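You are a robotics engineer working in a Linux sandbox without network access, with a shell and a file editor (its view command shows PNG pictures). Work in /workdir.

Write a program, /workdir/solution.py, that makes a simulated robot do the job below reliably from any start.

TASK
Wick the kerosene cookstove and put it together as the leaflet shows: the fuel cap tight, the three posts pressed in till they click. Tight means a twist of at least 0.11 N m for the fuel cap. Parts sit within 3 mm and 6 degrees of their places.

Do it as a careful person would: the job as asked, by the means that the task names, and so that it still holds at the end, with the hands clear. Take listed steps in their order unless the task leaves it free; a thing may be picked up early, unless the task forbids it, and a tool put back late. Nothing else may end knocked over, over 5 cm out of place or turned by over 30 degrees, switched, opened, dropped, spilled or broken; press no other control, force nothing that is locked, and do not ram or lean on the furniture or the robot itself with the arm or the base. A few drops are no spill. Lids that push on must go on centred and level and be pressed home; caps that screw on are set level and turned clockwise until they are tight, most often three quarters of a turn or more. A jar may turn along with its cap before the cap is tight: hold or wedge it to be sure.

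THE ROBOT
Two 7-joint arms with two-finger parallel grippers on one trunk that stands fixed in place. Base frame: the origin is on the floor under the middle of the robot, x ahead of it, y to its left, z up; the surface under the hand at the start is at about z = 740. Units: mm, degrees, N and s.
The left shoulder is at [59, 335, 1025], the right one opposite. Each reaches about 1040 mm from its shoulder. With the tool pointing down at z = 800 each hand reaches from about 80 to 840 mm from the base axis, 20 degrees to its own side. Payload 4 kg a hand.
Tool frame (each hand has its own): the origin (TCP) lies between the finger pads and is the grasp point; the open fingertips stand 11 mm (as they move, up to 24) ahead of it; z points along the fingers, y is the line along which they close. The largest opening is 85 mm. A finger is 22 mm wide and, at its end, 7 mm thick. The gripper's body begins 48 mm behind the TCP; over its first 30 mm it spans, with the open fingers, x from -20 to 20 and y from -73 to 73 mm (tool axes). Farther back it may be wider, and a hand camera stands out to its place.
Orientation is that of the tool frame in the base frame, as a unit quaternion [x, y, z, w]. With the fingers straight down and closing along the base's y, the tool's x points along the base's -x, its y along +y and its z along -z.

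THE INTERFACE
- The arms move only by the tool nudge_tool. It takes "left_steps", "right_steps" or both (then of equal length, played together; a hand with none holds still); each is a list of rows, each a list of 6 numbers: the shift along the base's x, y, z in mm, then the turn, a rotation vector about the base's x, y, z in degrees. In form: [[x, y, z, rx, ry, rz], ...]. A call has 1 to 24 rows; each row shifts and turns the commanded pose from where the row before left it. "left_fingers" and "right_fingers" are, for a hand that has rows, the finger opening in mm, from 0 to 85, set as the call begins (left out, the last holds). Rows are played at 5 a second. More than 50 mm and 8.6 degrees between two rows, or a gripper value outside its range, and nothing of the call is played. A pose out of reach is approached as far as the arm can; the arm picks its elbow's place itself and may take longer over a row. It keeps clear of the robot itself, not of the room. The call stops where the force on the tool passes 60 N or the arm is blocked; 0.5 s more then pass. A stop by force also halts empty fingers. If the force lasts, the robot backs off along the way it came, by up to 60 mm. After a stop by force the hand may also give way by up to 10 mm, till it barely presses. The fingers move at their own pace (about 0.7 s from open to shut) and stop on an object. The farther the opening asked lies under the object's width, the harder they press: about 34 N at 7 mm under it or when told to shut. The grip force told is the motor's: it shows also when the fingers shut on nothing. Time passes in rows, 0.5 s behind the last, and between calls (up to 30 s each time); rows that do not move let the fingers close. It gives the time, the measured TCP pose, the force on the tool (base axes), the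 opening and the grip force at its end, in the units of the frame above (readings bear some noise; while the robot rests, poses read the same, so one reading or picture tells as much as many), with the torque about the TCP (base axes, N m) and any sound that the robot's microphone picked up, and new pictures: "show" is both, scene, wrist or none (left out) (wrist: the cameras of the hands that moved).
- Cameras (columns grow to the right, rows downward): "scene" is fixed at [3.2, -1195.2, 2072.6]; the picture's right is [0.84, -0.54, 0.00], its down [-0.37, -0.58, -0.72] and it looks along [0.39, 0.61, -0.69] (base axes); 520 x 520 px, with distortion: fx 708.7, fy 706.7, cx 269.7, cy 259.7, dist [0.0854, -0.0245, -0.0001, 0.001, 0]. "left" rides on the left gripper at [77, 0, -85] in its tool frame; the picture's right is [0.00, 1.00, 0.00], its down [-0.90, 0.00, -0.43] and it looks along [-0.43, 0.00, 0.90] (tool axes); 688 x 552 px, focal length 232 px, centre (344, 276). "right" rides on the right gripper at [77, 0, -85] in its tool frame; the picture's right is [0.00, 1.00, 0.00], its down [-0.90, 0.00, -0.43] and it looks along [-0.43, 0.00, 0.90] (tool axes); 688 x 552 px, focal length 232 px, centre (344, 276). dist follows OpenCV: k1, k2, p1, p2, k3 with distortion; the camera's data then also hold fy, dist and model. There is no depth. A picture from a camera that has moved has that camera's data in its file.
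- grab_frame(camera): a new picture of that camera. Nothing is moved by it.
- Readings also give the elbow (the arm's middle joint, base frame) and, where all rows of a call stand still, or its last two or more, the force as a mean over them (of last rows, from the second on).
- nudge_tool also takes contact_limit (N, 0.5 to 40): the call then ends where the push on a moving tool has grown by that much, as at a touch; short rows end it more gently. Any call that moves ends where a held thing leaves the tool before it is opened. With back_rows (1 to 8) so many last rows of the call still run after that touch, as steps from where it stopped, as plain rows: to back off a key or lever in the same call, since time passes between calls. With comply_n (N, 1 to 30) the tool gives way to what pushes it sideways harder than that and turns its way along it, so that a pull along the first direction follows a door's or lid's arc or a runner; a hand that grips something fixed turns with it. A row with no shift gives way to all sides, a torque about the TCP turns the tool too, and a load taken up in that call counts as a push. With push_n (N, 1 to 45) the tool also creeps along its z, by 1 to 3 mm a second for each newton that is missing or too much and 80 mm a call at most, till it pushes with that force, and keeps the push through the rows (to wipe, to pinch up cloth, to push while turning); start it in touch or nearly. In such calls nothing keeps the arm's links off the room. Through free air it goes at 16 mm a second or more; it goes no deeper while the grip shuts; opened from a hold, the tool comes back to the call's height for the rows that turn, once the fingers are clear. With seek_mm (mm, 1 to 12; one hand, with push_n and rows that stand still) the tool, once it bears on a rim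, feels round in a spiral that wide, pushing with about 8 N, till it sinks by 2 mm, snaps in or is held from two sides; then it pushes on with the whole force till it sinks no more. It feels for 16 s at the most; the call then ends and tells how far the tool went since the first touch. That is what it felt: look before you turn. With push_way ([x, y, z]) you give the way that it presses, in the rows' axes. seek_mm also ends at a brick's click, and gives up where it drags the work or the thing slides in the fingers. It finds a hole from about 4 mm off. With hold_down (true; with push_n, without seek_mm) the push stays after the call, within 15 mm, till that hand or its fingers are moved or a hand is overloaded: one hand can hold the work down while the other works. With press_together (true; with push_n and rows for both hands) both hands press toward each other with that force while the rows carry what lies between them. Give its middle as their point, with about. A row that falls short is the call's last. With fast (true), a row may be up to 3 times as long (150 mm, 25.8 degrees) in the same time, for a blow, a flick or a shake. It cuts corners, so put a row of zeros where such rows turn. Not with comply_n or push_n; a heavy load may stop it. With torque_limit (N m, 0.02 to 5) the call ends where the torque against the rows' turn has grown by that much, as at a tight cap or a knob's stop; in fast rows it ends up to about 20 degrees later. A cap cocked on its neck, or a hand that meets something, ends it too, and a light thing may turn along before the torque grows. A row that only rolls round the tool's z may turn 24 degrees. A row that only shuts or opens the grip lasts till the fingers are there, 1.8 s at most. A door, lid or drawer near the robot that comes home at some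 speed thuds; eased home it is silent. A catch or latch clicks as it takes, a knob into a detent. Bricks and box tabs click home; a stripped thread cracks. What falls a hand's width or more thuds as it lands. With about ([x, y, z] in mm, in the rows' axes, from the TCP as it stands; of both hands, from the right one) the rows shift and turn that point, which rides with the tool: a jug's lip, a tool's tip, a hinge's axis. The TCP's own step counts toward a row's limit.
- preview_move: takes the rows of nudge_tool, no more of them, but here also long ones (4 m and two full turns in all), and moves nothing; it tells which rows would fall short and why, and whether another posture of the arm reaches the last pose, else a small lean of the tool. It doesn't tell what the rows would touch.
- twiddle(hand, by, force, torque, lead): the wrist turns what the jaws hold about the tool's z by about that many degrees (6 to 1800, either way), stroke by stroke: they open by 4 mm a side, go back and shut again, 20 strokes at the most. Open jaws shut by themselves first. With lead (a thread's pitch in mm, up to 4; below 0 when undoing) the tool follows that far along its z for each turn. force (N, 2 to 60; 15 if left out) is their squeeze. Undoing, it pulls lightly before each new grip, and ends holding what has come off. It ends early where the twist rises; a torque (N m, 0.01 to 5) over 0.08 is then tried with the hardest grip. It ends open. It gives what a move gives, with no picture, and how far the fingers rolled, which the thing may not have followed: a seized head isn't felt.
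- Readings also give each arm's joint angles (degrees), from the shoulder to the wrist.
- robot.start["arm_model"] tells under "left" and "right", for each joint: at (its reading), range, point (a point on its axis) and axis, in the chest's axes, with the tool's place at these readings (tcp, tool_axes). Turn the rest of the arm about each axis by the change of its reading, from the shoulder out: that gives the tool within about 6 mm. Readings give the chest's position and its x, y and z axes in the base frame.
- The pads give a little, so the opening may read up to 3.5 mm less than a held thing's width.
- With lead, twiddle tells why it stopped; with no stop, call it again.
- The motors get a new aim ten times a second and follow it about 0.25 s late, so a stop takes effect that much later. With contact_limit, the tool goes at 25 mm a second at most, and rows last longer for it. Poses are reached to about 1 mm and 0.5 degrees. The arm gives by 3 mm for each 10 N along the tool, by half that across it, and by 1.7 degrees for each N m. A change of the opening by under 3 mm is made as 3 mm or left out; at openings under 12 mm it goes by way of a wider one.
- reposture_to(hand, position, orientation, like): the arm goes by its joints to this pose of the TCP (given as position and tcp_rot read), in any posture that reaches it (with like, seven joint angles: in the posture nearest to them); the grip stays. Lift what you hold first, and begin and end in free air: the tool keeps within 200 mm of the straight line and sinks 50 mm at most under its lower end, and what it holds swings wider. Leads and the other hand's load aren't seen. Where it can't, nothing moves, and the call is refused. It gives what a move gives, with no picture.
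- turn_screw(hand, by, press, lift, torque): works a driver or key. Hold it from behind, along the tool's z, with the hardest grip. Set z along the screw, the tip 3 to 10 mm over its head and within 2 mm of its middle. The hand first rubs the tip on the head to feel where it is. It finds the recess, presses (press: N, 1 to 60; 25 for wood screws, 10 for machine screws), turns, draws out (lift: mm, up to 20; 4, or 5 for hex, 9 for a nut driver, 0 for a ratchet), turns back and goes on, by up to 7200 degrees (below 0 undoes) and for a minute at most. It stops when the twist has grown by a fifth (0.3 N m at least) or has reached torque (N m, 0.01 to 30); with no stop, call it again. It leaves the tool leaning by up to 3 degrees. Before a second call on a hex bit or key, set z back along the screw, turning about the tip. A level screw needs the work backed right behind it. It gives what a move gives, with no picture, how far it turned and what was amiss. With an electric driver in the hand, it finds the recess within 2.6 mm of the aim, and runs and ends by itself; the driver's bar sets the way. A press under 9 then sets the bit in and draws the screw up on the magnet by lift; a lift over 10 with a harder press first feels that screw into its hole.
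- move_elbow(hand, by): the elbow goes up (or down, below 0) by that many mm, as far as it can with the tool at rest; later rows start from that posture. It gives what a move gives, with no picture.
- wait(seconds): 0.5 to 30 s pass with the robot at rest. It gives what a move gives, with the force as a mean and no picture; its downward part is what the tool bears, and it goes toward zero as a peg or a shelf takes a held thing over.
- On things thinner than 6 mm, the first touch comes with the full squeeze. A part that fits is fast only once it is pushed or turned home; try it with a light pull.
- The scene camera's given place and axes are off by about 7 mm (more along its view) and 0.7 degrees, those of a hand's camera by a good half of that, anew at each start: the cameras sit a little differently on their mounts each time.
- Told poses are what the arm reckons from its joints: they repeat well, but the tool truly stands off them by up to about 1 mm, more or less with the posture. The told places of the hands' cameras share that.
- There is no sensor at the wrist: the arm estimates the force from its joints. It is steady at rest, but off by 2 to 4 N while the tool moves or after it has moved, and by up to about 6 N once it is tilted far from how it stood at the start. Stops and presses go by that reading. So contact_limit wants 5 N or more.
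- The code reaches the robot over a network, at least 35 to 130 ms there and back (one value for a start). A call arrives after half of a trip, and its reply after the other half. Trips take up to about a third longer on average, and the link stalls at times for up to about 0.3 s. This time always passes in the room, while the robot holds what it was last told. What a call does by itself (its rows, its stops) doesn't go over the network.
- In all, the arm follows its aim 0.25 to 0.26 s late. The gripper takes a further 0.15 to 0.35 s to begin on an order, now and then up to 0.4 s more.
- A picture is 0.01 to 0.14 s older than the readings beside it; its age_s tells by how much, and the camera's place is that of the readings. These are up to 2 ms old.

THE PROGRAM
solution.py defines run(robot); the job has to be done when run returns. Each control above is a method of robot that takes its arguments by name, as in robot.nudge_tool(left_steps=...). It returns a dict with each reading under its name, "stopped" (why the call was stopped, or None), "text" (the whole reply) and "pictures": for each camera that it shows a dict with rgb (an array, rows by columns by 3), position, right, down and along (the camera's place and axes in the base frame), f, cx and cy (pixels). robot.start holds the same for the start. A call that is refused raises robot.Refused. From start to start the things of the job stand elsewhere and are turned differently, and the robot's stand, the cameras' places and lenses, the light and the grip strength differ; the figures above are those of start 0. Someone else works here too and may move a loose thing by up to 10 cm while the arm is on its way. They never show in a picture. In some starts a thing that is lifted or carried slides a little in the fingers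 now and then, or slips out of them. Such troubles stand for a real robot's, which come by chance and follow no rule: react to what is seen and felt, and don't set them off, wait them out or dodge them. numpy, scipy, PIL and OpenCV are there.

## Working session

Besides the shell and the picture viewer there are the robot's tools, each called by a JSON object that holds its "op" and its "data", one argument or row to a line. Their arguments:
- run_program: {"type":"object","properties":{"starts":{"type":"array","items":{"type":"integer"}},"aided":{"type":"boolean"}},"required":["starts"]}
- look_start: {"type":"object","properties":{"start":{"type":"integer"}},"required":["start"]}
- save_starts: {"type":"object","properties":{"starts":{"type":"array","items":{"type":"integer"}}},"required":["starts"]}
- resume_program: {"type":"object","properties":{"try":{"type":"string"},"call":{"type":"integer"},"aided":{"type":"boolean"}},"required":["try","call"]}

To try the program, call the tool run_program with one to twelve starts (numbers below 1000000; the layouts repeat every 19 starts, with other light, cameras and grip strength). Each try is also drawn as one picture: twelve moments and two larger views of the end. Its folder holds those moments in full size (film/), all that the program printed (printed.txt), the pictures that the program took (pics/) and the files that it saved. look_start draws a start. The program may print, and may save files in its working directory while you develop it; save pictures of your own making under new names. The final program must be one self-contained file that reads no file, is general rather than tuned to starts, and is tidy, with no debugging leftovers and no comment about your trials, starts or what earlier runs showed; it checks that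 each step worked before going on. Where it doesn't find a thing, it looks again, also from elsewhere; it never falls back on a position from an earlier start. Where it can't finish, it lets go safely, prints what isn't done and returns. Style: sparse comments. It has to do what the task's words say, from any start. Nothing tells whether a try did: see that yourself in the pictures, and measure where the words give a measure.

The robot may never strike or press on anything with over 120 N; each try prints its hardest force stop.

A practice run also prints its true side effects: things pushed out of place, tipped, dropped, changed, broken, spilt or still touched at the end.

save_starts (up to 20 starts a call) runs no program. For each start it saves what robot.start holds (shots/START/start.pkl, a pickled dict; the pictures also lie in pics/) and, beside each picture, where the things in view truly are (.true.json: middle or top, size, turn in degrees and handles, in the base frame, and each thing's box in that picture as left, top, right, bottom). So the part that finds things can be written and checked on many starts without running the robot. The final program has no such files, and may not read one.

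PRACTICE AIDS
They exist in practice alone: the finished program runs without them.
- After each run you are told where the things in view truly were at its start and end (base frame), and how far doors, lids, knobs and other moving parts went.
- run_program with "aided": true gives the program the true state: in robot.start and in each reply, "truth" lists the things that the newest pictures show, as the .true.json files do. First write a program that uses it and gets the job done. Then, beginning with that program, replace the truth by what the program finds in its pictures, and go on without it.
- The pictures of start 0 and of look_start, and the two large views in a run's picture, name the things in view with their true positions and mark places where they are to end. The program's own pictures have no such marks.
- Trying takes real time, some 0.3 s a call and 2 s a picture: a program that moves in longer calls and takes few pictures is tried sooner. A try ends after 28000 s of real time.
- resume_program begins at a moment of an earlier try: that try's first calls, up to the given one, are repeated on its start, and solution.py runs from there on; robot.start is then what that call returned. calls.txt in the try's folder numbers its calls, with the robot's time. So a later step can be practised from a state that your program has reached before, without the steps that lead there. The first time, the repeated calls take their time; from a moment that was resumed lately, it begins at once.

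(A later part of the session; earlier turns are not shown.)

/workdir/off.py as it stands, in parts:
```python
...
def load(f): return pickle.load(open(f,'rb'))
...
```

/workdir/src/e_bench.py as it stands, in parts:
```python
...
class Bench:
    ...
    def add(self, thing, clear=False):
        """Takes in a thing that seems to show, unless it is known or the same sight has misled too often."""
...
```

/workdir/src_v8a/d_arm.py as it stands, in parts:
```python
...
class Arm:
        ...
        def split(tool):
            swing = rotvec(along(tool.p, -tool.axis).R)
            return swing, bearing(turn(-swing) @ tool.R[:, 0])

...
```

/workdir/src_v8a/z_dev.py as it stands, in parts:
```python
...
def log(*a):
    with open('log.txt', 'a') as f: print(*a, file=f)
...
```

```bash
cd /workdir; grep -n "ALARM" runs/047_start228/log.txt; awk '/ALARM/{f=1} f' runs/047_start228/log.txt | grep -v "^#- aim" | head -70 | cut -c1-300
```

```text
1045:## ALARM
## ALARM
433 nudge l 2  t 700.6 (3.7) [696.6, -96.8, 1006.3] F [1.0, -1.5, -4.0] T [0.05, 0.09, -0.12] o 6.8 q [27, 46, 1, 52, -23, 53, 43] 
#- glide to [ 740.5 -376.5 1081.2] ax[ 0.544 -0.762 -0.35 ] yaw-78.5 ceil 973 [ 43.  65.   0.  27. -32.  21.  43.]
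434 nudge l 8  t 702.8 (4.1) [741.2, -378.0, 1062.2] F [0.2, -0.5, -4.4] T [-0.15, -0.03, 0.2] o 6.8 q [41, 66, -3, 26, -26, 22, 40] 
435 nudge l 1  t 704.1 (1.9) [729.6, -366.9, 842.4] F [0.3, 0.3, -4.4] T [-0.11, -0.07, 0.19] o 6.8 q [41, 79, -3, 25, -25, 22, 39] ['stops so far: 1', 'stopped in row 1 (left hand): the arm was blocked; the commanded pose is now the measured one']
## glide False
#- glide to [ 270.  330. 1125.] ax[ 0.  0. -1.] yaw0.0 ceil 973 [  0. -14.   0. 104.  -0.  90.  -0.]
436 nudge l 24  t 704.9 (2.5) [721.4, -359.3, 792.6] F [2.7, 0.5, -1.8] T [-0.13, 0.3, -0.17] o 6.8 q [41, 82, -3, 24, -24, 23, 38] ['stops so far: 2', 'stopped in row 1 (left hand): the arm was blocked; the commanded pose is now the measured one']
437 nudge l 23  t 707.0 (15.7) [603.6, -199.0, 891.2] F [1.4, -0.7, 0.8] T [0.02, 0.16, 0.0] o 0.0 q [44, 46, 3, 79, -26, 15, 26] ['stops so far: 2', 'stopped in row 7 (left hand): the held thing left the tool; the commanded pose is now the measured one']
438 nudge l 4  t 708.5 (3.8) [603.3, -200.2, 996.7] F [3.1, 0.3, -0.8] T [-0.07, 0.31, -0.03] o 0.0 q [47, 39, 10, 72, -22, 30, 19] ['stops so far: 2']
#- glide to [ 470.   340.2 1100. ] ax[ 0.208  0.    -0.978] yaw0.0 ceil 973 [-2.  5.  0. 93. -0. 70.  2.]
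439 nudge l 15  t 712.9 (4.7) [469.8, 338.6, 1098.7] F [2.5, 1.0, 0.4] T [-0.13, 0.3, 0.0] o 0.0 q [27, 4, 32, 94, -3, 70, 5] ['stops so far: 2']
#- glide True
440 nudge l 2  t 714.6 (1.7) [469.8, 338.5, 1099.7] F [2.5, 0.8, 0.4] T [-0.1, 0.29, 0.0] o 0.0 q [27, 4, 32, 93, -3, 70, 5] ['stops so far: 2']
#- glide to [ 626.6 -146.  1048. ] ax[ 0.375  0.    -0.927] yaw0.0 ceil 973 [ 22.  25.   0.  78.  10.  57. -26.]
441 nudge r 12 {'right_fingers': 85.0} t 717.7 (2.7) [627.6, -144.4, 1047.2] F [-2.3, -3.2, -1.6] T [0.31, -0.38, 0.12] o 85.2 q [13, 26, -14, 76, 18, 58, -31] ['stops so far: 2']
#- glide True
442 nudge r 2  t 718.7 (0.9) [626.7, -145.6, 1047.9] F [-2.1, -2.3, -1.9] T [0.26, -0.31, 0.11] o 85.2 q [13, 26, -14, 77, 18, 58, -31] ['stops so far: 2']
#- glide to [ 626.6 -146.  1048. ] ax[ 0.356  0.    -0.935] yaw0.0 ceil 0 [ 22.  26.   0.  76.   9.  59. -25.]
443 nudge r 1 {'right_fingers': 85.0} t 719.5 (0.7) [627.0, -145.7, 1047.7] F [-1.2, -2.0, -0.9] T [0.24, -0.11, 0.09] o 85.2 q [12, 27, -14, 75, 17, 59, -31] ['stops so far: 2']
#- glide True
view 68 right
#- glide to [ 520.6 -146.  1048. ] ax[ 0.268  0.    -0.963] yaw0.0 ceil 0 [ 26.  16.   0.  89.   8.  61. -29.]
445 nudge r 3 {'right_fingers': 85.0} t 720.9 (1.1) [519.7, -146.1, 1048.2] F [-1.7, -0.1, -0.7] T [0.04, -0.14, -0.08] o 85.2 q [13, 16, -16, 89, 13, 61, -33] ['stops so far: 2']
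#- glide True
view 69 right
#- glide to [ 520.6 -252.  1048. ] ax[ 0.268  0.    -0.963] yaw0.0 ceil 0 [ 12.  12.   0.  95.   4.  58. -13.]
447 nudge r 3 {'right_fingers': 85.0} t 722.3 (1.1) [520.6, -251.7, 1048.4] F [-3.5, -0.8, 0.0] T [0.07, -0.41, -0.05] o 85.2 q [0, 12, -13, 94, 7, 58, -15] ['stops so far: 2']
#- glide True
view 70 right
#- glide to [ 626.6 -252.  1048. ] ax[ 0.356  0.    -0.935] yaw0.0 ceil 0 [ 10.  22.   0.  82.   4.  55. -11.]
449 nudge r 3 {'right_fingers': 85.0} t 723.8 (1.2) [627.0, -251.9, 1047.5] F [-2.1, -1.3, 0.2] T [0.09, -0.28, 0.06] o 85.2 q [0, 23, -14, 81, 11, 56, -17] ['stops so far: 2']
#- glide True
view 71 right
## search pot ring [0.62 0.17 0.16 0.14]
## perch pot ring [(np.float64(0.63), 862, [-3, -252, 10], 0), (np.float64(0.63), 862, [-3, -252, 10], 0), (np.float64(0.63), 862, [-3, -252, 10], 0), (np.float64(0.63), 862, [-3, -252, 10], 0), (np.float64(0.63), 862, [-3, -252, 10], 0), (np.float64(0.51), 362, [86, -80, 205], 66)]
## plan pot ring ('right', 0.6, 24) [ 671.1 -310.8  752. ] ax[0. 0. 1.] yaw111.8
#- glide to [ 684.9 -293.2  986.5] ax[ 0.252  0.32  -0.914] yaw51.8 ceil 973 [ -6.  37.   0.  71. -23.  62.  67.]
451 nudge r 8 {'right_fingers': 26.0} t 756.2 (21.4) [685.5, -293.8, 987.0] F [-1.9, 0.4, 1.8] T [-0.22, -0.16, -0.17] o 25.6 q [-24, 41, -34, 69, 4, 59, 49] ['stops so far: 2']
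452 move_ r 0 {'by': 300} t 757.8 (1.3) [685.1, -293.5, 987.2] F [-1.8, -2.9, 0.5] T [0.32, -0.21, -0.14] o 25.6 q [-14, 37, -14, 70, -12, 59, 60] ['right hand out of reach, approached as far as the arm can: row 1', 'stops so far: 2']
#- glide True
453 nudge r 5  t 759.4 (1.1) [684.7, -292.6, 834.5] F [-2.4, -1.2, 0.4] T [0.04, -0.22, -0.17] o 25.6 q [-15, 47, -16, 82, -12, 38, 66] ['stops so far: 2']
view 72 right
## again pot ring 0.62 [ 0.4 -0.9  0. ] err[ 0.5 -0.7  0. ] tilt 0.0/0
455 nudge r 1  t 760.4 (0.7) [687.6, -291.4, 827.0] F [-1.3, -1.4, 1.4] T [0.09, -0.11, -0.02] o 25.6 q [-15, 48, -16, 81, -12, 37, 66] ['stops so far: 2']
456 nudge r 12 {'contact_limit': 7.0} t 763.4 (2.1) [698.8, -276.7, 783.5] F [-2.4, -2.2, 1.3] T [0.1, -0.19, -0.03] o 25.6 q [-13, 54, -16, 80, -12, 34, 66] ['stops so far: 2']
457 nudge r 1 {'right_fingers': 0.0} t 764.9 (3.5) [699.3, -276.9, 784.0] F [-3.2, -0.4, 0.3] T [0.06, -0.27, -0.04] o 6.8 q [-13, 54, -16, 79, -12, 34, 66] ['stops so far: 2']
458 nudge r 7  t 767.0 (3.6) [699.8, -277.2, 1004.1] F [-1.8, -1.4, -3.4] T [0.25, -0.36, -0.13] o 6.8 q [-12, 38, -15, 64, -11, 63, 57] ['stops so far: 2']
#- glide to [ 697.2  -21.  1004.9] ax[ 0.203  0.352 -0.914] yaw60.0 ceil 973 [ 19.  45.   0.  52. -17.  66.  45.]
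459 nudge r 7  t 769.0 (2.4) [697.7, -21.0, 1005.3] F [-1.7, -1.2, -5.1] T [0.27, -0.27, -0.22] o 6.8 q [13, 45, -14, 51, -5, 64, 39] ['stops so far: 2']
#- glide True
460 nudge r 2  t 770.0 (1.2) [696.6, -21.5, 998.4] F [-2.3, 0.2, -2.5] T [-0.01, -0.3, -0.13] o 6.8 q [13, 45, -14, 52, -5, 63, 40] ['stops so far: 2']
view 73 right
## load pot ring nominal err[-0.7 -0.4 -0.5] tilt 0.0/0
##   fit 0.56/80 err[-0.4 -0.2 -0.9] tilt 0.4/0
## stove 0.02/6 [ 0.1 -0.1  0. ]
462 nudge r 5 {'contact_limit': 7.0} t 772.9 (2.8) [697.8, -20.8, 984.6] F [-2.1, -2.3, -1.8] T [0.24, -0.27, -0.05] o 6.8 q [13, 46, -14, 54, -5, 61, 40] ['stops so far: 2']
463 nudge r 1  t 773.7 (0.8) [696.9, -21.2, 984.4] F [-2.6, -2.3, -4.4] T [0.45, -0.4, -0.12] o 6.8 q [12, 46, -14, 54, -5, 61, 40] ['stops so far: 2']
464 nudge r 10 {'contact_limit': 7.0} t 775.6 (3.9) [697.0, -21.1, 978.5] F [-2.1, -0.3, -2.4] T [-0.06, -0.12, -0.1] o 6.8 q [12, 46, -14, 54, -5, 61, 40] ['stops so far: 2', "stopped in row 6 (right hand): the force on the tool changed by as much as was asked; the commanded pose now lies on the ro
## lower pot ring [0. 0. 0.] [ 0.1  0.1 10. ]
465 nudge r 1  t 776.6 (2.1) [697.3, -21.2, 983.3] F [-1.6, -1.7, -4.9] T [0.4, -0.34, -0.07] o 6.8 q [12, 46, -14, 54, -5, 61, 40] ['stops so far: 2']
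466 nudge r 1 {'contact_limit': 7.0} t 777.4 (1.2) [696.0, -23.3, 983.4] F [-2.1, -1.9, -2.9] T [0.32, -0.28, -0.16] o 6.8 q [12, 45, -14, 55, -5, 60, 41] ['stops so far: 2']
467 nudge r 1  t 778.2 (1.1) [696.1, -22.8, 982.8] F [-2.1, -1.9, -3.0] T [0.33, -0.29, -0.16] o 6.8 q [12, 45, -14, 55, -5, 60, 41] ['stops so far: 2']
468 nudge r 9 {'contact_limit': 7.0} t 780.9 (7.4) [695.2, -22.7, 969.8] F [-1.8, 1.3, -0.5] T [-0.14, -0.09, -0.27] o 7.2 q [12, 46, -14, 56, -5, 59, 40] ['stops so far: 2', "stopped in row 9 (right hand): the force on the tool changed by as much as was asked; the commanded pose now lies on the row
## lower pot ring [2. 0. 0.] [-1.7 -1.5  1.3]
469 nudge r 1 {'right_fingers': 14.9} t 782.1 (2.8) [695.2, -23.2, 969.9] F [-4.5, -0.3, 1.1] T [-0.16, -0.57, -0.22] o 14.8 q [12, 46, -14, 57, -5, 58, 40] ['stops so far: 2']
470 nudge r 3  t 783.4 (1.0) [695.0, -22.7, 994.3] F [-2.1, -0.4, -0.9] T [0.1, -0.37, -0.2] o 14.8 q [12, 45, -14, 54, -5, 61, 40] ['stops so far: 2']
471 nudge r 2  t 784.4 (0.9) [695.1, -22.8, 1034.4] F [-2.5, -0.5, 0.3] T [-0.01, -0.24, -0.2] o 14.8 q [13, 44, -14, 48, -5, 68, 38] ['stops so far: 2']
view 74 right
## seated 0.32/99 [-1.1 -1.9  0.2] 1.4 err[ 0.8  2.2 -6. ] tilt 0.0/5
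```

View /workdir/runs/047_start228/film.png

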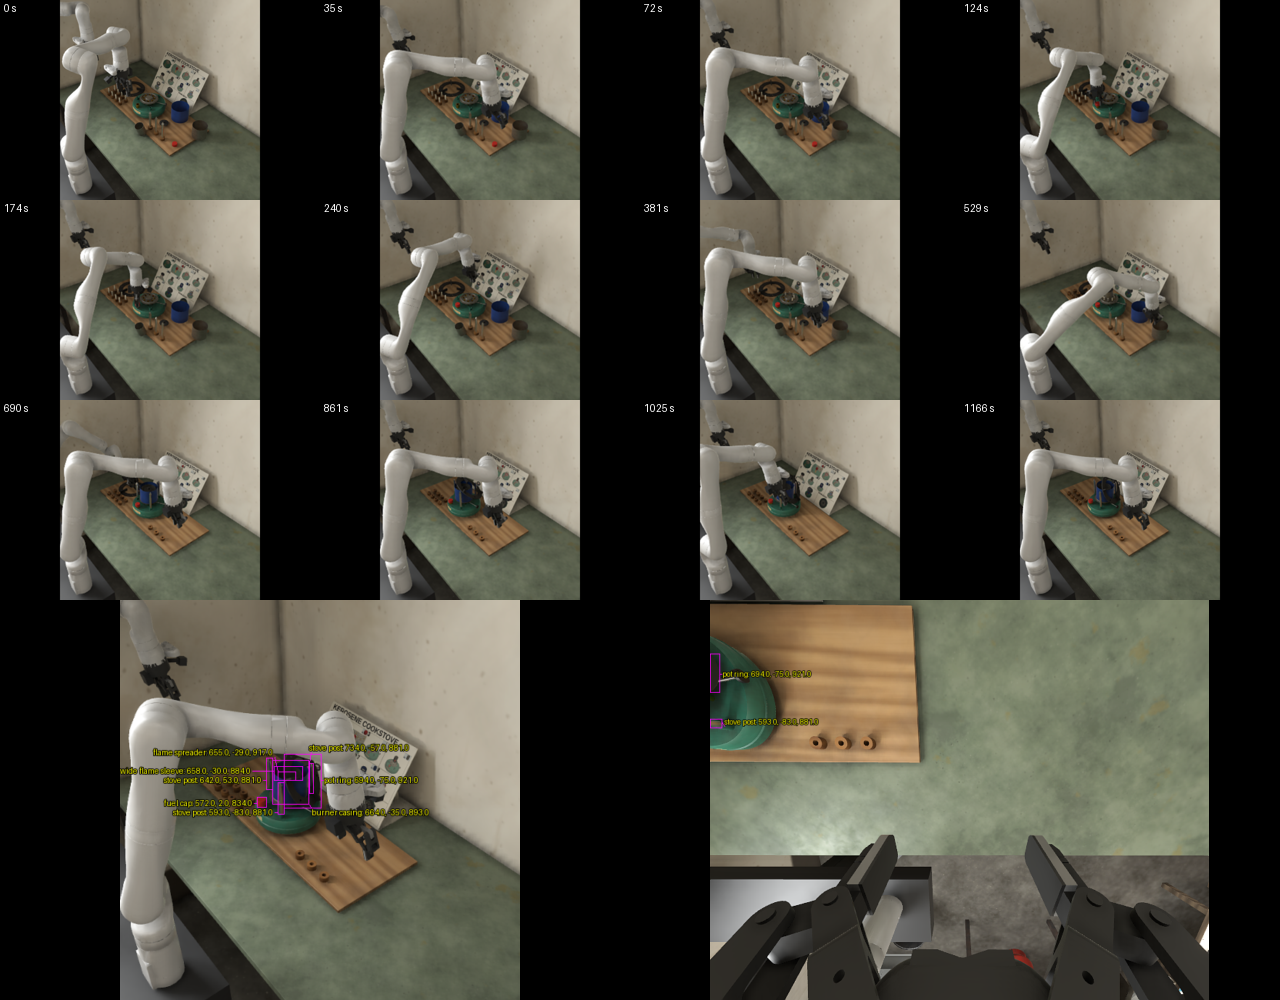

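```bash
cd /workdir; cat > t53.py <<'E'
import re,glob,numpy as np
rows=[]
for f in sorted(glob.glob('runs/*/log.txt')):
    for l in open(f):
        m=re.match(r'(\d+) (nudge|move_|repos) ([lr]) .*?\) \[([^\]]*)\] F .* o ([\d.]+) q \[([^\]]*)\](.*)',l)
        if not m: continue
        p=np.array(eval(m[4])); q=np.array(eval(m[6])); s=1 if m[3]=='l' else -1
        rt=np.hypot(p[0]-60,p[1]-330*s)
        rows.append((rt,f,int(m[1]),p.tolist(),q.tolist(),float(m[5]),'blocked' in m[7]))
rows.sort(reverse=True)
print(len(rows))
seen=set()
for r in rows:
    if r[1] in seen: continue
    seen.add(r[1]); print(round(r[0]),r[1][5:-8],*r[2:])
    if len(seen)>22: break
print('blocked')
for r in rows:
    if r[6]: print(round(r[0]),r[1][5:-8],*r[2:])
E
python t53.py | head -60; sed -n 1,120p src/a_geom.py | grep -n "def \|^[A-Z]" | head -60
```

```text
38808
982 047_start228 434 [741.2, -378.0, 1062.2] [41, 66, -3, 26, -26, 22, 40] 6.8 False
847 032_start15 669 [801.0, 79.9, 1024.4] [32, 54, -5, 37, 23, 51, -44] 85.2 False
843 042_start223 127 [765.7, -131.9, 1019.9] [42, 52, 11, 42, 9, 45, -45] 85.2 False
839 015_start34 324 [899.1, -308.4, 785.3] [0, 69, -1, 42, -1, 38, 3] 14.0 False
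829 015_start31 469 [803.0, 38.6, 1089.6] [32, 47, 6, 42, 6, 48, -16] 14.0 False
828 038_start9 403 [439.3, -406.3, 767.3] [58, 72, 9, 40, -38, 45, -123] 14.0 False
825 016_start31 437 [798.9, 37.8, 943.2] [24, 53, -13, 55, 33, 35, -34] 14.0 False
824 036_start208 53 [882.5, -280.3, 1011.7] [0, 54, 11, 37, -29, 58, 24] 4.8 False
821 015_start37 52 [880.7, -361.5, 1001.6] [3, 54, 16, 37, -14, 56, -9] 4.8 False
821 014_start18 52 [880.1, -361.4, 831.9] [3, 63, 13, 46, -11, 42, -10] 20.1 False
815 032_start2 310 [797.2, 16.8, 1036.4] [29, 53, -1, 32, 14, 62, -33] 85.3 False
811 021_start86 228 [718.9, -142.6, 918.9] [34, 58, -7, 42, 12, 52, -11] 8.0 False
809 045_start226 384 [802.5, -7.7, 964.2] [31, 51, 2, 54, 26, 41, -45] 8.2 False
809 026_start124 237 [717.6, -141.5, 980.9] [34, 56, -8, 35, 11, 61, -10] 8.1 False
808 028_start10 209 [719.6, -137.3, 899.9] [25, 55, -5, 58, -29, 35, 52] 16.5 False
808 020_start59 463 [801.1, -8.8, 963.6] [32, 51, 4, 55, 24, 40, -44] 7.7 False
806 032_start17 809 [799.0, -9.3, 943.7] [33, 51, 5, 57, 24, 37, -46] 13.7 False
805 043_start2 148 [798.6, -8.6, 944.2] [34, 51, 8, 57, 21, 37, -44] 13.6 False
804 016_start21 391 [797.9, -10.1, 943.4] [36, 51, 13, 58, 14, 36, -40] 14.1 False
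804 021_start78 388 [797.2, -8.6, 943.0] [36, 51, 12, 58, 16, 36, -41] 14.0 False
800 028_start14 1050 [601.2, -258.8, 1020.8] [58, 54, 16, 33, 3, 64, -54] 85.2 False
798 017_start48 185 [743.1, -81.6, 919.5] [26, 56, -13, 47, 15, 49, -8] 7.9 False
797 030_start10 88 [743.8, -79.9, 981.1] [27, 54, -12, 39, 13, 59, -6] 8.1 False
blocked
966 047_start228 435 [729.6, -366.9, 842.4] [41, 79, -3, 25, -25, 22, 39] 6.8 True
955 047_start228 436 [721.4, -359.3, 792.6] [41, 82, -3, 24, -24, 23, 38] 6.8 True
829 015_start31 468 [802.1, 38.9, 942.5] [34, 51, 9, 60, 8, 26, -21] 14.0 True
824 015_start31 531 [798.3, 37.0, 941.0] [32, 51, 5, 60, 14, 27, -26] 14.0 True
731 018_start46 10 [751.3, 92.6, 928.8] [19, 44, 0, 68, 2, 38, -6] 13.1 True
649 019_start70 1529 [699.6, 222.3, 1000.8] [-15, 55, -33, 41, -4, 85, 86] 25.5 True
647 030_start10 275 [659.0, 86.4, 942.8] [-18, 50, -53, 78, 16, 43, 39] 24.1 True
600 028_start10 302 [608.0, 85.3, 979.9] [-19, 42, -46, 82, -4, 47, -84] 8.1 True
593 028_start10 313 [631.4, 170.3, 948.5] [-18, 43, -25, 79, -28, 56, 44] 24.4 True
591 028_start10 318 [632.7, 185.5, 896.7] [-17, 44, -21, 87, -34, 47, 102] 24.4 True
589 028_start10 315 [627.7, 172.9, 945.4] [-19, 41, -26, 84, -28, 51, 91] 24.4 True
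586 028_start10 190 [611.9, 132.1, 950.3] [-20, 38, -38, 91, -13, 37, 90] 24.4 True
561 021_start86 235 [595.3, 160.6, 940.6] [-20, 38, -41, 88, 1, 46, 61] 23.6 True
560 026_start124 246 [593.3, 158.3, 940.0] [-20, 38, -41, 88, 1, 45, 60] 23.7 True
550 030_start14 136 [586.7, 171.8, 938.9] [-21, 37, -39, 89, -2, 46, 66] 23.7 True
549 039_start14 139 [586.2, 174.5, 938.7] [-21, 37, -38, 90, -3, 46, 67] 23.7 True
548 017_start52 223 [585.9, 177.1, 940.6] [-21, 37, -37, 89, -4, 47, 69] 23.6 True
513 019_start70 726 [538.5, 144.7, 930.3] [-20, 41, -57, 92, 29, 54, 29] 24.4 True
13:X, Y, UP = np.eye(3)
14:SIDES = ("left", "right")
24:    def __init__(self, message, shape, place):
35:def norm(v):
39:def cross(a, b):
43:def unit(v):
48:def turn(degrees):
52:def rotvec(R):
56:def polar(radius, degrees, z=0.0):
61:HEXAGON = np.vstack([np.zeros(3), polar(1, [0, 180, 60, 240, 120, 300])])
64:def bearing(v):
68:def angle(a, b):
72:def grid(low, high, cell):
76:def tool_axes(heading, tilt):
82:    def __init__(self, p=(0, 0, 0), R=np.eye(3)):
85:    def __call__(self, points):
88:    def __matmul__(self, other):
91:    def __add__(self, shift):
94:    def __sub__(self, shift):
98:    def inv(self):
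102:    def axis(self):
106:    def tilt(self):
109:    def turned(self, rotation, about):
113:    def toward(self, other, share):
118:def spin(degrees):
```

```bash
cd /workdir; grep -v "^#- aim" runs/039_start14/log.txt | grep -B6 -A8 "^139 nudge" | cut -c1-290; grep -n "origin\|last_seen" src/*.py | cut -c1-160
```

```text
135 nudge l 1 {'left_fingers': 16.0} t 230.2 (3.1) [669.3, -70.8, 876.4] F [-2.4, -1.5, 1.6] T [0.41, -0.25, 0.25] o 16.5 q [30, 56, -8, 49, 8, 59, -7] 
136 nudge l 3  t 231.4 (2.0) [669.2, -70.8, 901.2] F [-1.2, -0.6, 0.9] T [0.46, -0.19, 0.05] o 16.5 q [30, 55, -8, 47, 8, 62, -7] 
137 nudge l 2  t 232.3 (0.7) [669.4, -70.6, 941.5] F [-0.8, -1.8, 1.0] T [0.28, -0.27, 0.26] o 16.5 q [30, 53, -8, 42, 8, 68, -6] 
view 34 left
#- hole [-0.2]
## plan wick ('left', 0.8, 28) [593.7 151.  752. ] ax[0. 0. 1.] yaw0.0
139 nudge l 8 {'left_fingers': 24.0} t 235.8 (2.1) [586.2, 174.5, 938.7] F [-1.0, -1.0, 0.4] T [0.25, -0.1, 0.14] o 23.7 q [-21, 37, -38, 90, -3, 46, 67] ['the left upper arm leant on something, up to 36 N', 'stops so far: 1', 'stopped in row 8 (left hand): the arm was blocked (upper arm o
140 move_ l 0 {'by': 300} t 237.3 (1.0) [586.2, 174.4, 938.7] F [-1.7, -0.9, 0.1] T [0.26, -0.26, 0.23] o 23.7 q [-10, 33, -19, 90, -19, 48, 80] ['left hand out of reach, approached as far as the arm can: row 1', 'stops so far: 1']
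141 nudge l 1  t 238.1 (0.5) [584.8, 183.4, 939.4] F [-2.3, -1.5, -1.1] T [0.17, -0.42, 0.31] o 23.7 q [-12, 33, -20, 90, -20, 49, 83] ['stops so far: 1']
142 nudge l 3  t 239.3 (0.8) [584.9, 183.9, 868.6] F [-1.2, -2.2, 1.2] T [0.57, -0.31, 0.38] o 23.7 q [-13, 40, -21, 94, -20, 40, 86] ['stops so far: 1']
view 35 left
## again wick in its holder 0.69 [0.2 0.2 0. ] err[-1.1  0.1  0. ] tilt 0.0/0
#- hole [-0.87]
144 nudge l 1  t 240.2 (0.6) [585.9, 180.2, 861.3] F [-1.2, -1.0, 0.1] T [0.13, -0.23, 0.38] o 23.7 q [-12, 41, -21, 94, -20, 39, 86] ['stops so far: 1']
145 nudge l 12 {'contact_limit': 7.0} t 243.2 (2.1) [592.0, 158.4, 819.3] F [-2.7, -0.9, 0.1] T [0.28, -0.4, 0.51] o 23.7 q [-9, 46, -21, 94, -20, 33, 86] ['stops so far: 1']
src/a_geom.py:123:    """A pose with its origin at foot and its z along axis."""
src/a_geom.py:228:# The stove's frame: its origin lies on the board under the burner, the filler neck toward -x.
src/c_find.py:80:        """How well the shape fits at each cell; rest is its pose over the origin."""
src/c_find.py:120:    """The pose in which the shape, turned by R, touches z = 0 with its middle over the origin."""
src/g_job.py:31:        self.bench, self.last_seen, self.failed, self.stove_checked = None, {}, [], False
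src/g_job.py:112:        rounds = [self.last_seen.get(shape, stove) + (-30, 0, 0) + polar(75, [45, 135, 225, 315])]
src/g_job.py:208:        self.last_seen[thing.shape] = thing.middle
src/g_job.py:232:        self.last_seen[thing.shape] = thing.middle
src/g_job.py:296:                self.last_seen[POST] = pose.p
src/g_job.py:400:        self.last_seen[shape] = pose.p
src/g_job.py:465:                    lost, self.last_seen[trouble.shape] = trouble.shape, trouble.place
src/g_job.py:480:                spot, opening = (*self.bench.free_spots(thing), self.last_seen[thing.shape])[0], arm.load.grasp.opening
src/g_job.py:485:                self.last_seen[thing.shape] = spot
```

```bash
cd /workdir; for d in runs/0[2-4]*; do if [ -f $d/log.txt ]; then n=$(grep -c "leant" $d/log.txt); w=$(grep -c "plan wick ('left'" $d/log.txt); echo -n "${d#runs/}:$n/$w "; fi; done; echo; grep -h "leant" runs/0[2-4]*/log.txt | cut -c1-420 | head -20; cmp runs/039_start14/solution.py runs/042_start223/solution.py; diff <(sed -n '/^class Arm/,/^# ---/p' runs/039_start14/solution.py) <(sed -n '/^class Arm/,/^# ---/p' solution.py) | head -60
```

```text
020_start57:0/0 020_start59:0/0 020_start61:0/1 020_start66:0/1 020_start68:0/0 020_start73:0/1 021_start76:0/6 021_start77:0/8 021_start78:0/6 021_start79:0/6 021_start80:0/8 021_start81:0/4 021_start82:0/0 021_start83:0/8 021_start84:0/8 021_start85:0/8 021_start86:1/6 021_start87:0/6 023_start1:0/0 023_start103:0/0 023_start111:0/0 023_start119:0/0 023_start18:0/0 023_start8:0/0 023_start81:0/0 024_start103:0/0 024_start111:0/0 024_start81:0/0 025_start103:0/0 025_start111:0/0 025_start119:0/0 025_start81:0/0 026_start111:0/8 026_start120:0/8 026_start121:0/8 026_start122:0/8 026_start123:0/8 026_start124:1/6 026_start125:0/8 026_start81:0/8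 026_start82:0/8 027_start0:0/0 027_start10:0/0 027_start4:0/0 027_start9:0/0 028_start0:0/8 028_start10:7/6 028_start14:0/11 028_start4:0/9 028_start9:0/10 030_start0:0/9 030_start10:2/7 030_start14:1/8 030_start9:0/8 031_start15:0/0 031_start17:0/0 031_start2:0/0 031_start5:0/0 031_start7:0/0 031_start8:0/0 032_start15:0/0 032_start17:0/0 032_start2:0/0 032_start5:0/0 032_start7:0/0 032_start8:0/0 033_start3:0/0 033_start4:0/0 033_start6:0/0 036_start208:0/8 036_start215:0/8 037_start215:0/1 038_start0:0/14 038_start14:0/21 038_start4:0/8 038_start9:0/9 039_start0:0/11 039_start14:1/11 039_start4:0/13 039_start9:0/10 041_start223:0/0 042_start223:0/0 042_start3:0/0 043_start1:0/0 043_start2:0/0 043_start4:0/0 043_start5:0/0 043_start6:0/0 043_start7:0/0 045_start226:0/6 045_start228:0/6 046_start228:0/0 047_start228:0/6 
235 nudge l 10 {'left_fingers': 24.0} t 406.7 (2.6) [595.3, 160.6, 940.6] F [0.4, 0.9, -3.4] T [-0.49, -0.05, -0.11] o 23.6 q [-20, 38, -41, 88, 1, 46, 61] ['the left upper arm leant on something, up to 43 N', 'stops so far: 1', 'stopped in row 10 (left hand): the arm was blocked (upper arm on something outside); the commanded pose is now the measured one']
246 nudge l 10 {'left_fingers': 24.0} t 398.6 (3.9) [593.3, 158.3, 940.0] F [2.2, 0.9, -1.4] T [-0.13, 0.3, -0.04] o 23.7 q [-20, 38, -41, 88, 1, 45, 60] ['the left upper arm leant on something, up to 46 N', 'stops so far: 1', 'stopped in row 10 (left hand): the arm was blocked (upper arm on something outside); the commanded pose is now the measured one']
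190 nudge l 10 {'left_fingers': 24.0} t 358.7 (1.7) [611.9, 132.1, 950.3] F [-2.8, -2.8, -0.7] T [0.22, -0.38, 0.19] o 24.4 q [-20, 38, -38, 91, -13, 37, 90] ['the left upper arm leant on something, up to 66 N', 'hardest press of base, trunk or arm so far: 64 N', 'stops so far: 1', 'stopped in row 8 (left hand): the arm was blocked (upper arm on something outside); the commanded pose is now the measured one']
302 nudge l 8  t 599.3 (1.6) [608.0, 85.3, 979.9] F [-1.6, -1.5, -0.6] T [0.15, -0.04, 0.11] o 8.1 q [-19, 42, -46, 82, -4, 47, -84] ['the left upper arm leant on something, up to 70 N', 'hardest press of base, trunk or arm so far: 66 N', 'stops so far: 2', 'stopped in row 5 (left hand): the arm was blocked (upper arm on something outside); the commanded pose is now the measured one']
313 nudge l 24 {'left_fingers': 24.0} t 621.0 (2.7) [631.4, 170.3, 948.5] F [-2.1, -0.9, 0.3] T [0.13, -0.18, 0.03] o 24.4 q [-18, 43, -25, 79, -28, 56, 44] ['the left upper arm leant on something, up to 67 N', 'hardest press of base, trunk or arm so far: 66 N', 'stops so far: 3', 'stopped in row 19 (left hand): the arm was blocked (upper arm on something outside); the commanded pose is now the measured one']
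315 nudge l 7  t 625.1 (1.5) [627.7, 172.9, 945.4] F [-2.6, -1.6, 0.2] T [0.16, -0.35, 0.09] o 24.4 q [-19, 41, -26, 84, -28, 51, 91] ['the left upper arm leant on something, up to 65 N', 'hardest press of base, trunk or arm so far: 66 N', 'stops so far: 4', 'stopped in row 7 (left hand): the arm was blocked (upper arm on something outside); the commanded pose is now the measured one']
318 nudge l 3  t 634.9 (1.0) [632.7, 185.5, 896.7] F [-1.5, -0.8, 0.4] T [0.18, -0.15, 0.05] o 24.4 q [-17, 44, -21, 87, -34, 47, 102] ['the left upper arm leant on something, up to 54 N', 'hardest press of base, trunk or arm so far: 66 N', 'stops so far: 5', 'stopped in row 3 (left hand): the arm was blocked; the commanded pose is now the measured one']
320 nudge l 2  t 636.1 (0.7) [632.7, 187.6, 856.1] F [-1.4, -1.0, 0.9] T [0.2, -0.28, 0.04] o 24.4 q [-18, 48, -22, 88, -35, 42, 105] ['the left upper arm leant on something, up to 23 N', 'hardest press of base, trunk or arm so far: 66 N', 'stops so far: 5']
321 nudge l 12 {'contact_limit': 7.0} t 639.3 (1.7) [641.7, 161.2, 819.2] F [-2.1, 0.2, 0.5] T [-0.11, -0.2, 0.19] o 24.4 q [-15, 53, -22, 88, -35, 37, 106] ['the left upper arm leant on something, up to 23 N', 'hardest press of base, trunk or arm so far: 66 N', 'stops so far: 5']
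275 nudge l 13 {'left_fingers': 24.0} t 511.0 (4.4) [659.0, 86.4, 942.8] F [-1.8, -2.0, -0.1] T [0.18, -0.25, 0.09] o 24.1 q [-18, 50, -53, 78, 16, 43, 39] ['the left upper arm leant on something, up to 28 N', 'stops so far: 1', 'stopped in row 13 (left hand): the arm was blocked (upper arm on something outside); the commanded pose is now the measured one']
276 move_ l 0 {'by': 300} t 514.0 (2.0) [659.2, 88.2, 942.6] F [-1.6, -1.0, -0.9] T [0.14, -0.24, 0.02] o 24.1 q [7, 39, 0, 79, -39, 49, 77] ['left hand out of reach, approached as far as the arm can: row 1', 'the left upper arm leant on something, up to 15 N', 'stops so far: 1']
136 nudge l 8 {'left_fingers': 24.0} t 233.6 (2.2) [586.7, 171.8, 938.9] F [-1.2, -0.4, 0.6] T [0.18, -0.45, -0.02] o 23.7 q [-21, 37, -39, 89, -2, 46, 66] ['the left upper arm leant on something, up to 48 N', 'stops so far: 1', 'stopped in row 8 (left hand): the arm was blocked (upper arm on something outside); the commanded pose is now the measured one']
139 nudge l 8 {'left_fingers': 24.0} t 235.8 (2.1) [586.2, 174.5, 938.7] F [-1.0, -1.0, 0.4] T [0.25, -0.1, 0.14] o 23.7 q [-21, 37, -38, 90, -3, 46, 67] ['the left upper arm leant on something, up to 36 N', 'stops so far: 1', 'stopped in row 8 (left hand): the arm was blocked (upper arm on something outside); the commanded pose is now the measured one']
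runs/039_start14/solution.py runs/042_start223/solution.py differ: byte 28541, line 636
```

```bash
cd /workdir; cat > t54.py <<'E'
import re,glob,numpy as np,sys
for f in sorted(glob.glob('runs/*/log.txt')):
    if int(f[5:8])<int(sys.argv[1]): continue
    rows=[];st=None;prev=None
    for l in open(f):
        m=re.match(r'## cal right \[([^\]]*)\]',l)
        if m: st=np.array(m[1].split(),float)
        m=re.match(r'(\d+) (nudge|move_|repos) l (\d+) .*?\) \[([^\]]*)\] F .* o ([\d.]+) q \[([^\]]*)\](.*)',l)
        if not m: continue
        p=np.array(eval(m[4])); q=np.array(eval(m[6]))
        ey=335-420.8*np.sin(np.radians(q[1]))*np.sin(np.radians(q[0]))
        rows.append((round(ey),int(m[1]),int(m[3]),p.round().astype(int).tolist(),q.tolist(),'LEANT' if 'leant' in m[7] else '',prev)); prev=q.tolist()
    if st is None or not rows: continue
    r=max(rows)
    if r[0]-st[1]>int(sys.argv[2]): print(f[5:-8],int(f[14:-8])%19,'stove y',st[1],'rel',round(r[0]-st[1]),*r, 'n>',sum(x[0]-st[1]>440 for x in rows))
E
python t54.py 21 430
```

```text
021_start76 0 stove y -59.3 rel 479 420 212 7 [587, 186, 939] [-20, 36, -33, 89, -9, 48, 74]  [14, 48, -17, 59, -4, 50, 37] n> 18
021_start77 1 stove y 39.7 rel 479 519 142 12 [541, 225, 938] [-36, 48, -73, 92, 39, 63, 33]  [11, 50, -41, 59, 31, 79, -51] n> 1
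021_start78 2 stove y -9.1 rel 431 422 282 3 [635, 316, 873] [-18, 42, -21, 81, 1, 50, 61]  [-18, 38, -22, 76, 0, 59, 60] n> 0
021_start79 3 stove y -110.0 rel 445 335 21 5 [424, 289, 1050] [21, 0, 14, 107, 1, 60, -8]  [17, 18, 16, 87, -5, 55, 0] n> 1
021_start81 5 stove y 90.7 rel 537 628 238 12 [580, 344, 981] [133, -72, 69, 82, 67, 99, 25]  [175, -61, 95, 62, 75, 92, -61] n> 2
021_start86 10 stove y -110.1 rel 534 424 235 10 [595, 161, 941] [-20, 38, -41, 88, 1, 46, 61] LEANT [34, 57, -7, 39, 11, 55, -11] n> 19
021_start87 11 stove y -59.6 rel 500 440 201 7 [586, 186, 939] [-24, 38, -40, 89, -3, 48, 69]  [12, 49, -23, 59, 2, 50, 34] n> 17
026_start111 16 stove y -9.8 rel 545 535 3 0 [455, 297, 1108] [131, -39, 80, 83, 39, 100, 135]  None n> 3
026_start120 6 stove y -10.0 rel 434 424 254 3 [541, 269, 873] [-21, 36, -28, 98, 3, 44, 70]  [-22, 30, -30, 93, 0, 54, 70] n> 0
026_start124 10 stove y -110.3 rel 534 424 246 10 [593, 158, 940] [-20, 38, -41, 88, 1, 45, 60] LEANT [34, 57, -7, 40, 11, 55, -11] n> 17
026_start125 11 stove y -59.4 rel 525 466 255 12 [538, 280, 927] [-35, 33, -35, 98, -12, 48, 88]  [37, 37, 6, 61, 7, 63, -35] n> 12
026_start81 5 stove y 90.5 rel 452 542 3 0 [448, 307, 1052] [127, -38, 84, 94, 38, 90, 135]  None n> 1
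027_start0 0 stove y -59.9 rel 453 393 133 1 [542, 265, 865] [-14, 35, -19, 98, -4, 43, 77]  [-14, 34, -19, 98, -4, 44, 77] n> 7
027_start10 10 stove y -110.4 rel 468 358 107 1 [589, 178, 861] [-5, 39, -9, 94, -31, 41, 96]  [-5, 38, -9, 95, -31, 42, 96] n> 16
028_start0 0 stove y -59.9 rel 511 451 282 13 [600, 127, 972] [-20, 54, -45, 65, -9, 73, 96]  [53, 51, -13, 63, 46, 95, 47] n> 24
028_start10 10 stove y -110.3 rel 542 432 320 2 [633, 188, 856] [-18, 48, -22, 88, -35, 42, 105] LEANT [-17, 44, -21, 87, -34, 47, 102] n> 60
028_start14 14 stove y -110.2 rel 527 417 161 12 [585, 184, 927] [-19, 37, -33, 90, -9, 46, 75]  [39, 32, 7, 70, 7, 61, -36] n> 66
028_start4 4 stove y -9.9 rel 478 468 323 13 [551, 176, 972] [-26, 46, -37, 77, -18, 73, 107]  [17, 23, -11, 120, 68, 53, 47] n> 1
028_start9 9 stove y -9.8 rel 506 496 359 14 [551, 176, 972] [-30, 50, -49, 76, -9, 71, 100]  [41, 33, -21, 104, 64, 67, 48] n> 1
030_start0 0 stove y -60.0 rel 496 436 100 7 [586, 186, 939] [-23, 38, -39, 89, -4, 48, 70]  [12, 49, -22, 59, 1, 49, 35] n> 21
030_start10 10 stove y -110.3 rel 545 435 275 13 [659, 86, 943] [-18, 50, -53, 78, 16, 43, 39] LEANT [29, 47, -14, 44, 24, 72, -41] n> 28
030_start14 14 stove y -110.5 rel 536 426 136 8 [587, 172, 939] [-21, 37, -39, 89, -2, 46, 66] LEANT [30, 53, -8, 42, 8, 69, -6] n> 33
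033_start3 3 stove y -110.1 rel 445 335 21 5 [426, 291, 1049] [19, 0, 12, 107, 1, 60, -7]  [15, 18, 14, 87, -4, 55, 0] n> 1
036_start208 18 stove y 90.3 rel 450 540 180 8 [628, 284, 940] [-41, 48, -60, 86, 22, 49, 45]  [11, 57, -27, 39, 26, 72, -14] n> 1
038_start0 0 stove y -59.9 rel 509 449 396 11 [542, 267, 938] [-29, 34, -44, 92, 11, 55, 61]  [21, 37, -26, 98, 61, 77, 43] n> 26
038_start14 14 stove y -110.0 rel 532 422 242 1 [572, 155, 850] [-17, 45, -26, 97, -30, 37, 95]  [-17, 43, -25, 97, -30, 39, 94] n> 87
038_start4 4 stove y -10.0 rel 460 450 162 1 [496, 305, 820] [-27, 37, -28, 109, 4, 33, 75]  [-27, 37, -28, 109, 4, 33, 75] n> 9
039_start0 0 stove y -59.9 rel 538 478 102 7 [587, 187, 939] [-30, 43, -53, 89, 11, 48, 58]  [7, 51, -35, 59, 15, 50, 27] n> 19
039_start14 14 stove y -110.1 rel 536 426 139 8 [586, 174, 939] [-21, 37, -38, 90, -3, 46, 67] LEANT [30, 53, -8, 42, 8, 68, -6] n> 51
039_start4 4 stove y -10.1 rel 476 466 217 23 [557, 174, 968] [-21, 60, -36, 58, -20, 93, 116]  [-11, 41, 16, 74, -15, 96, -6] n> 7
039_start9 9 stove y -9.8 rel 447 437 116 7 [536, 236, 939] [-28, 31, -32, 99, -14, 47, 84]  [5, 44, -23, 69, -8, 51, 59] n> 1
041_start223 14 stove y -109.3 rel 436 327 24 6 [470, 290, 1100] [16, 4, 11, 92, 0, 70, -5]  [37, 16, 3, 88, 7, 65, -36] n> 0
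042_start223 14 stove y -109.4 rel 439 330 130 2 [470, 291, 1100] [14, 3, 9, 94, 0, 67, -4]  [13, 3, 9, 95, 0, 67, -4] n> 0
042_start3 3 stove y -110.2 rel 445 335 21 5 [426, 291, 1050] [19, 0, 12, 107, 2, 60, -8]  [15, 18, 14, 87, -4, 55, 0] n> 1
043_start1 1 stove y 40.1 rel 502 542 3 0 [377, 264, 1126] [127, -38, 65, 92, 35, 103, 121]  None n> 1
043_start7 7 stove y -9.8 rel 431 421 431 3 [669, 398, 1049] [-25, 29, -29, 74, 15, 57, -3]  [-10, 38, -24, 59, 19, 64, -11] n> 0
045_start226 17 stove y -9.0 rel 435 426 453 6 [791, 242, 830] [-14, 63, -22, 55, -14, 49, 74]  [-11, 54, -20, 41, -13, 70, 64] n> 0
045_start228 0 stove y -59.6 rel 484 424 191 7 [585, 186, 940] [-21, 36, -35, 89, -7, 48, 73]  [13, 49, -19, 59, -2, 50, 37] n> 5
046_start228 0 stove y -59.4 rel 477 418 178 1 [722, 195, 822] [-14, 55, -24, 76, -17, 34, 75]  [-14, 55, -24, 76, -17, 34, 75] n> 9
047_start228 0 stove y -59.8 rel 484 424 189 7 [585, 186, 940] [-21, 36, -35, 90, -7, 47, 73]  [14, 49, -19, 59, -2, 50, 37] n> 6
```

```bash
cd /workdir; cat > t55.py <<'E'
import re,glob,numpy as np,sys
out=[]
for f in sorted(glob.glob('runs/*/log.txt')):
    if int(f[5:8])<26: continue
    prev={}
    for l in open(f):
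        m=re.match(r'(\d+) (nudge|move_|repos) ([lr]) (\d+) (.*?)\) \[([^\]]*)\] F .* o ([\d.]+) q \[([^\]]*)\](.*)',l)
        if not m: continue
        q=np.array(eval(m[8])); s=m[3]
        if m[2]=='move_' and "300" in m[5][:12] and s in prev and s=='l': out.append((prev[s].tolist(),q.tolist()))
        prev[s]=q
out.sort(key=lambda o:o[0][2])
for a,b in out[::max(1,len(out)//45)]: print(a,b)
print(len(out))
E
python t55.py; cat kin.py | head -60; cat start0/pics/000_left.json | head -5; python - <<'E'
import pickle
d=pickle.load(open('/workdir/shots/0/start.pkl','rb')); print(d['arm_model']['left'])
E
```

```text
[-71, 19, -73, 88, 18, 73, -2] [-53, 10, -43, 88, 5, 71, 10]
[-6, 28, -58, 88, 36, 54, 52] [17, 19, -17, 89, 9, 47, 72]
[-6, 28, -57, 87, 35, 54, 52] [18, 19, -17, 88, 8, 48, 73]
[-4, 29, -56, 85, 35, 55, 53] [20, 20, -15, 87, 8, 48, 73]
[-18, 50, -53, 78, 16, 43, 39] [7, 39, 0, 79, -39, 49, 77]
[-1, 54, -50, 65, 4, 51, 61] [13, 46, -14, 66, -32, 56, 83]
[-19, 42, -46, 82, -4, 47, -84] [3, 34, -5, 83, -40, 55, -59]
[-29, 34, -44, 92, 11, 55, 61] [-4, 27, -3, 93, -16, 56, 85]
[-6, 42, -42, 73, 7, 53, 48] [7, 37, -14, 74, -17, 55, 65]
[22, 23, -42, 84, 28, 73, -69] [28, 21, -32, 84, 23, 72, -64]
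[-2, 25, -41, 88, 30, 60, -46] [3, 24, -32, 87, 25, 59, -42]
[-11, 38, -40, 85, 14, 54, 47] [11, 32, 0, 86, -16, 55, 71]
[10, 33, -39, 73, 28, 56, 60] [25, 28, -12, 73, 8, 53, 74]
[-21, 37, -39, 89, -2, 46, 66] [-10, 33, -20, 90, -18, 48, 79]
[-21, 37, -38, 90, -3, 46, 67] [-10, 33, -19, 90, -19, 48, 80]
[35, 46, -37, 78, 66, 92, 51] [52, 40, -3, 79, 48, 76, 61]
[7, 50, -37, 55, 15, 56, 26] [13, 47, -22, 55, 0, 55, 34]
[-21, 35, -37, 96, -7, 42, 71] [-7, 30, -15, 97, -26, 46, 86]
[6, 33, -36, 71, 27, 56, -17] [23, 29, -6, 72, 4, 53, -2]
[6, 33, -36, 71, 26, 57, -17] [23, 29, -5, 72, 4, 53, -2]
[-12, 52, -35, 64, -18, 72, 99] [-4, 48, -16, 65, -33, 77, 107]
[-21, 36, -35, 89, -7, 48, 73] [-7, 32, -12, 90, -25, 51, 87]
[14, 53, -34, 48, 16, 58, 23] [20, 50, -16, 48, -1, 58, 31]
[-20, 36, -33, 89, -8, 48, 73] [-3, 32, -5, 90, -29, 53, 90]
[25, 47, -33, 60, 5, 56, 42] [33, 44, -14, 60, -12, 57, 53]
[-11, 31, -32, 92, 4, 52, 56] [-5, 29, -23, 92, -2, 52, 61]
[-23, 31, -32, 94, 2, 52, 69] [-17, 30, -23, 94, -4, 52, 75]
[-11, 31, -32, 92, 4, 51, 56] [-5, 29, -22, 92, -2, 52, 62]
[-23, 30, -31, 93, 1, 54, 70] [-17, 29, -22, 93, -4, 54, 75]
[37, 44, -31, 78, 63, 88, 52] [47, 41, -13, 79, 53, 80, 57]
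[-22, 30, -31, 93, 1, 54, 69] [-16, 29, -21, 93, -5, 54, 75]
[53, 44, -29, 77, 59, 64, 79] [66, 41, -4, 78, 42, 55, 88]
[8, 35, -28, 95, 41, 80, 33] [11, 34, -23, 95, 38, 78, 35]
[22, 39, -27, 78, 27, 42, 60] [27, 38, -18, 78, 18, 40, 67]
[9, 45, -26, 61, -2, 57, 50] [13, 44, -16, 61, -11, 58, 55]
[-14, 43, -26, 65, -12, 54, 62] [-12, 42, -21, 66, -17, 55, 65]
[54, 50, 31, 50, -7, 60, -35] [51, 49, 24, 50, -1, 60, -38]
[44, 35, 35, 85, -7, 57, -56] [40, 34, 28, 85, -2, 57, -60]
[45, 35, 36, 85, -8, 57, -56] [41, 34, 30, 85, -4, 56, -59]
[64, 34, 37, 95, 9, 49, -83] [45, 31, 7, 95, 29, 54, -100]
[53, 38, 38, 80, -12, 58, -47] [40, 35, 14, 80, 5, 57, -60]
[45, 35, 38, 85, -10, 57, -55] [32, 32, 15, 84, 6, 56, -68]
[51, 30, 39, 94, -6, 53, -59] [47, 29, 32, 94, -2, 53, -63]
[56, 36, 39, 93, 5, 46, -73] [43, 32, 17, 93, 22, 49, -87]
[48, 36, 42, 85, -13, 58, -52] [36, 33, 22, 85, 1, 57, -64]
[61, 48, 43, 59, -18, 57, -29] [44, 44, 3, 58, 19, 57, -50]
[66, 53, 44, 63, 11, 66, -86] [56, 49, 21, 63, 31, 70, -98]
[66, 28, 46, 105, 9, 50, -90] [50, 24, 22, 105, 23, 53, -104]
[58, 33, 50, 95, -15, 54, -50] [37, 27, 17, 94, 7, 53, -71]
[63, 37, 52, 92, -47, 45, -42] [49, 31, 29, 91, -27, 37, -57]
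[55, 39, 53, 88, -49, 47, -42] [37, 32, 20, 87, -20, 37, -63]
[65, 40, 55, 92, -9, 49, -60] [48, 32, 24, 92, 17, 50, -83]
156
import numpy as np
from scipy.spatial.transform import Rotation as Rot
UP=np.array([0,0,1.])
def unit(v): v=np.asarray(v,float); return v/np.linalg.norm(v,axis=-1,keepdims=True)
def rot(axis,deg): return Rot.from_rotvec(unit(axis)*np.radians(deg)).as_matrix()
def tool_rot(heading,tilt):
    a,t=np.radians([heading,tilt]); h=np.array([np.cos(a),np.sin(a),0])
    z=np.sin(t)*h-np.cos(t)*UP; x=np.cos(t)*h+np.sin(t)*UP
    return np.c_[x,np.cross(z,x),z]
def ik(side,p,R,swivel=0):
    m=np.array([1,-1.,1]) if side=='left' else np.ones(3)
    S=np.array([60,-330.,1025]); z=R[:,2]*m; x=R[:,0]*m
    W=p*m-309.4*z-S; d=np.linalg.norm(W); a,b=420.8,314.3
    if not 243<d<734: return None
    u=W/d; v=unit(UP-u*u[2]); v=rot(u,swivel)@v
    c=(a*a+d*d-b*b)/(2*a*d); e=u*c+v*np.sqrt(1-c*c); f=(W-a*e)/b
    def ang(p,q,n): return np.degrees(np.arctan2(np.cross(p,q)@n,p@q))
    y2=unit(np.cross(UP,e)); y4=unit(np.cross(e,f)); y6=unit(np.cross(f,z))
    return np.array([np.degrees(np.arctan2(e[1],e[0])),ang(UP,e,y2),-ang(y2,y4,e),ang(e,f,y4),-ang(y4,y6,f),ang(f,z,y6),-ang(np.cross(z,y6),x,z)])
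if __name__=='__main__':
    import pickle
    for s in (0,1,2,5,9,18):
        d=pickle.load(open(f'shots/{s}/start.pkl','rb'))
        for h in('left','right'):
            R=Rot.from_quat(d[h+'_tcp_rot']).as_matrix(); q=np.array(d[h+'_joint angles'])
            b=min(range(-60,61),key=lambda w:np.abs(ik(h,np.array(d[h+'_position']),R,w)-q)[:3].sum())
            print(s,h,b,q,ik(h,np.array(d[h+'_position']),R,b).round())
{"position": [318.4, 235.1, 1206.1], "right": [-0.0008, 1.0, -0.0006], "down": [0.9024, 0.0011, 0.4308], "along": [0.4308, -0.0001, -0.9024], "f": 232.3, "cx": 344.0, "cy": 276.0, "age_s": 0.026}{'at': [-8.03, 6.02, -26.73, 86.94, 2.71, 87.7, 161.36], 'range': [[-175.0, 175.0], [-126.0, 126.0], [-175.0, 175.0], [2.0, 145.0], [-175.0, 175.0], [-117.0, 117.0], [-175.0, 175.0]], 'point': [[60.0, 330.0, -128.4], [59.3, 335.3, 0.0], [80.2, 344.7, 209.2], [100.0, 341.8, 418.7], [295.3, 269.0, 410.6], [395.5, 235.0, 406.3], [395.4, 234.8, 238.9]], 'axis': [[0.0, 0.0, -1.0], [-0.1398, 0.9902, 0.0], [0.1038, 0.0147, 0.9945], [0.3181, 0.9469, -0.0472], [0.9466, -0.32, -0.0404], [0.3203, 0.9473, 0.0002], [-0.0002, 0.0002, -1.0]], 'slides': [False, False, False, False, False, False, False], 'tcp': [395.4, 234.9, 96.8], 'tool_axes': [[-1.0, 0.0006, 0.0002], [0.0006, 1.0, 0.0002], [-0.0002, 0.0002, -1.0]]}
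```

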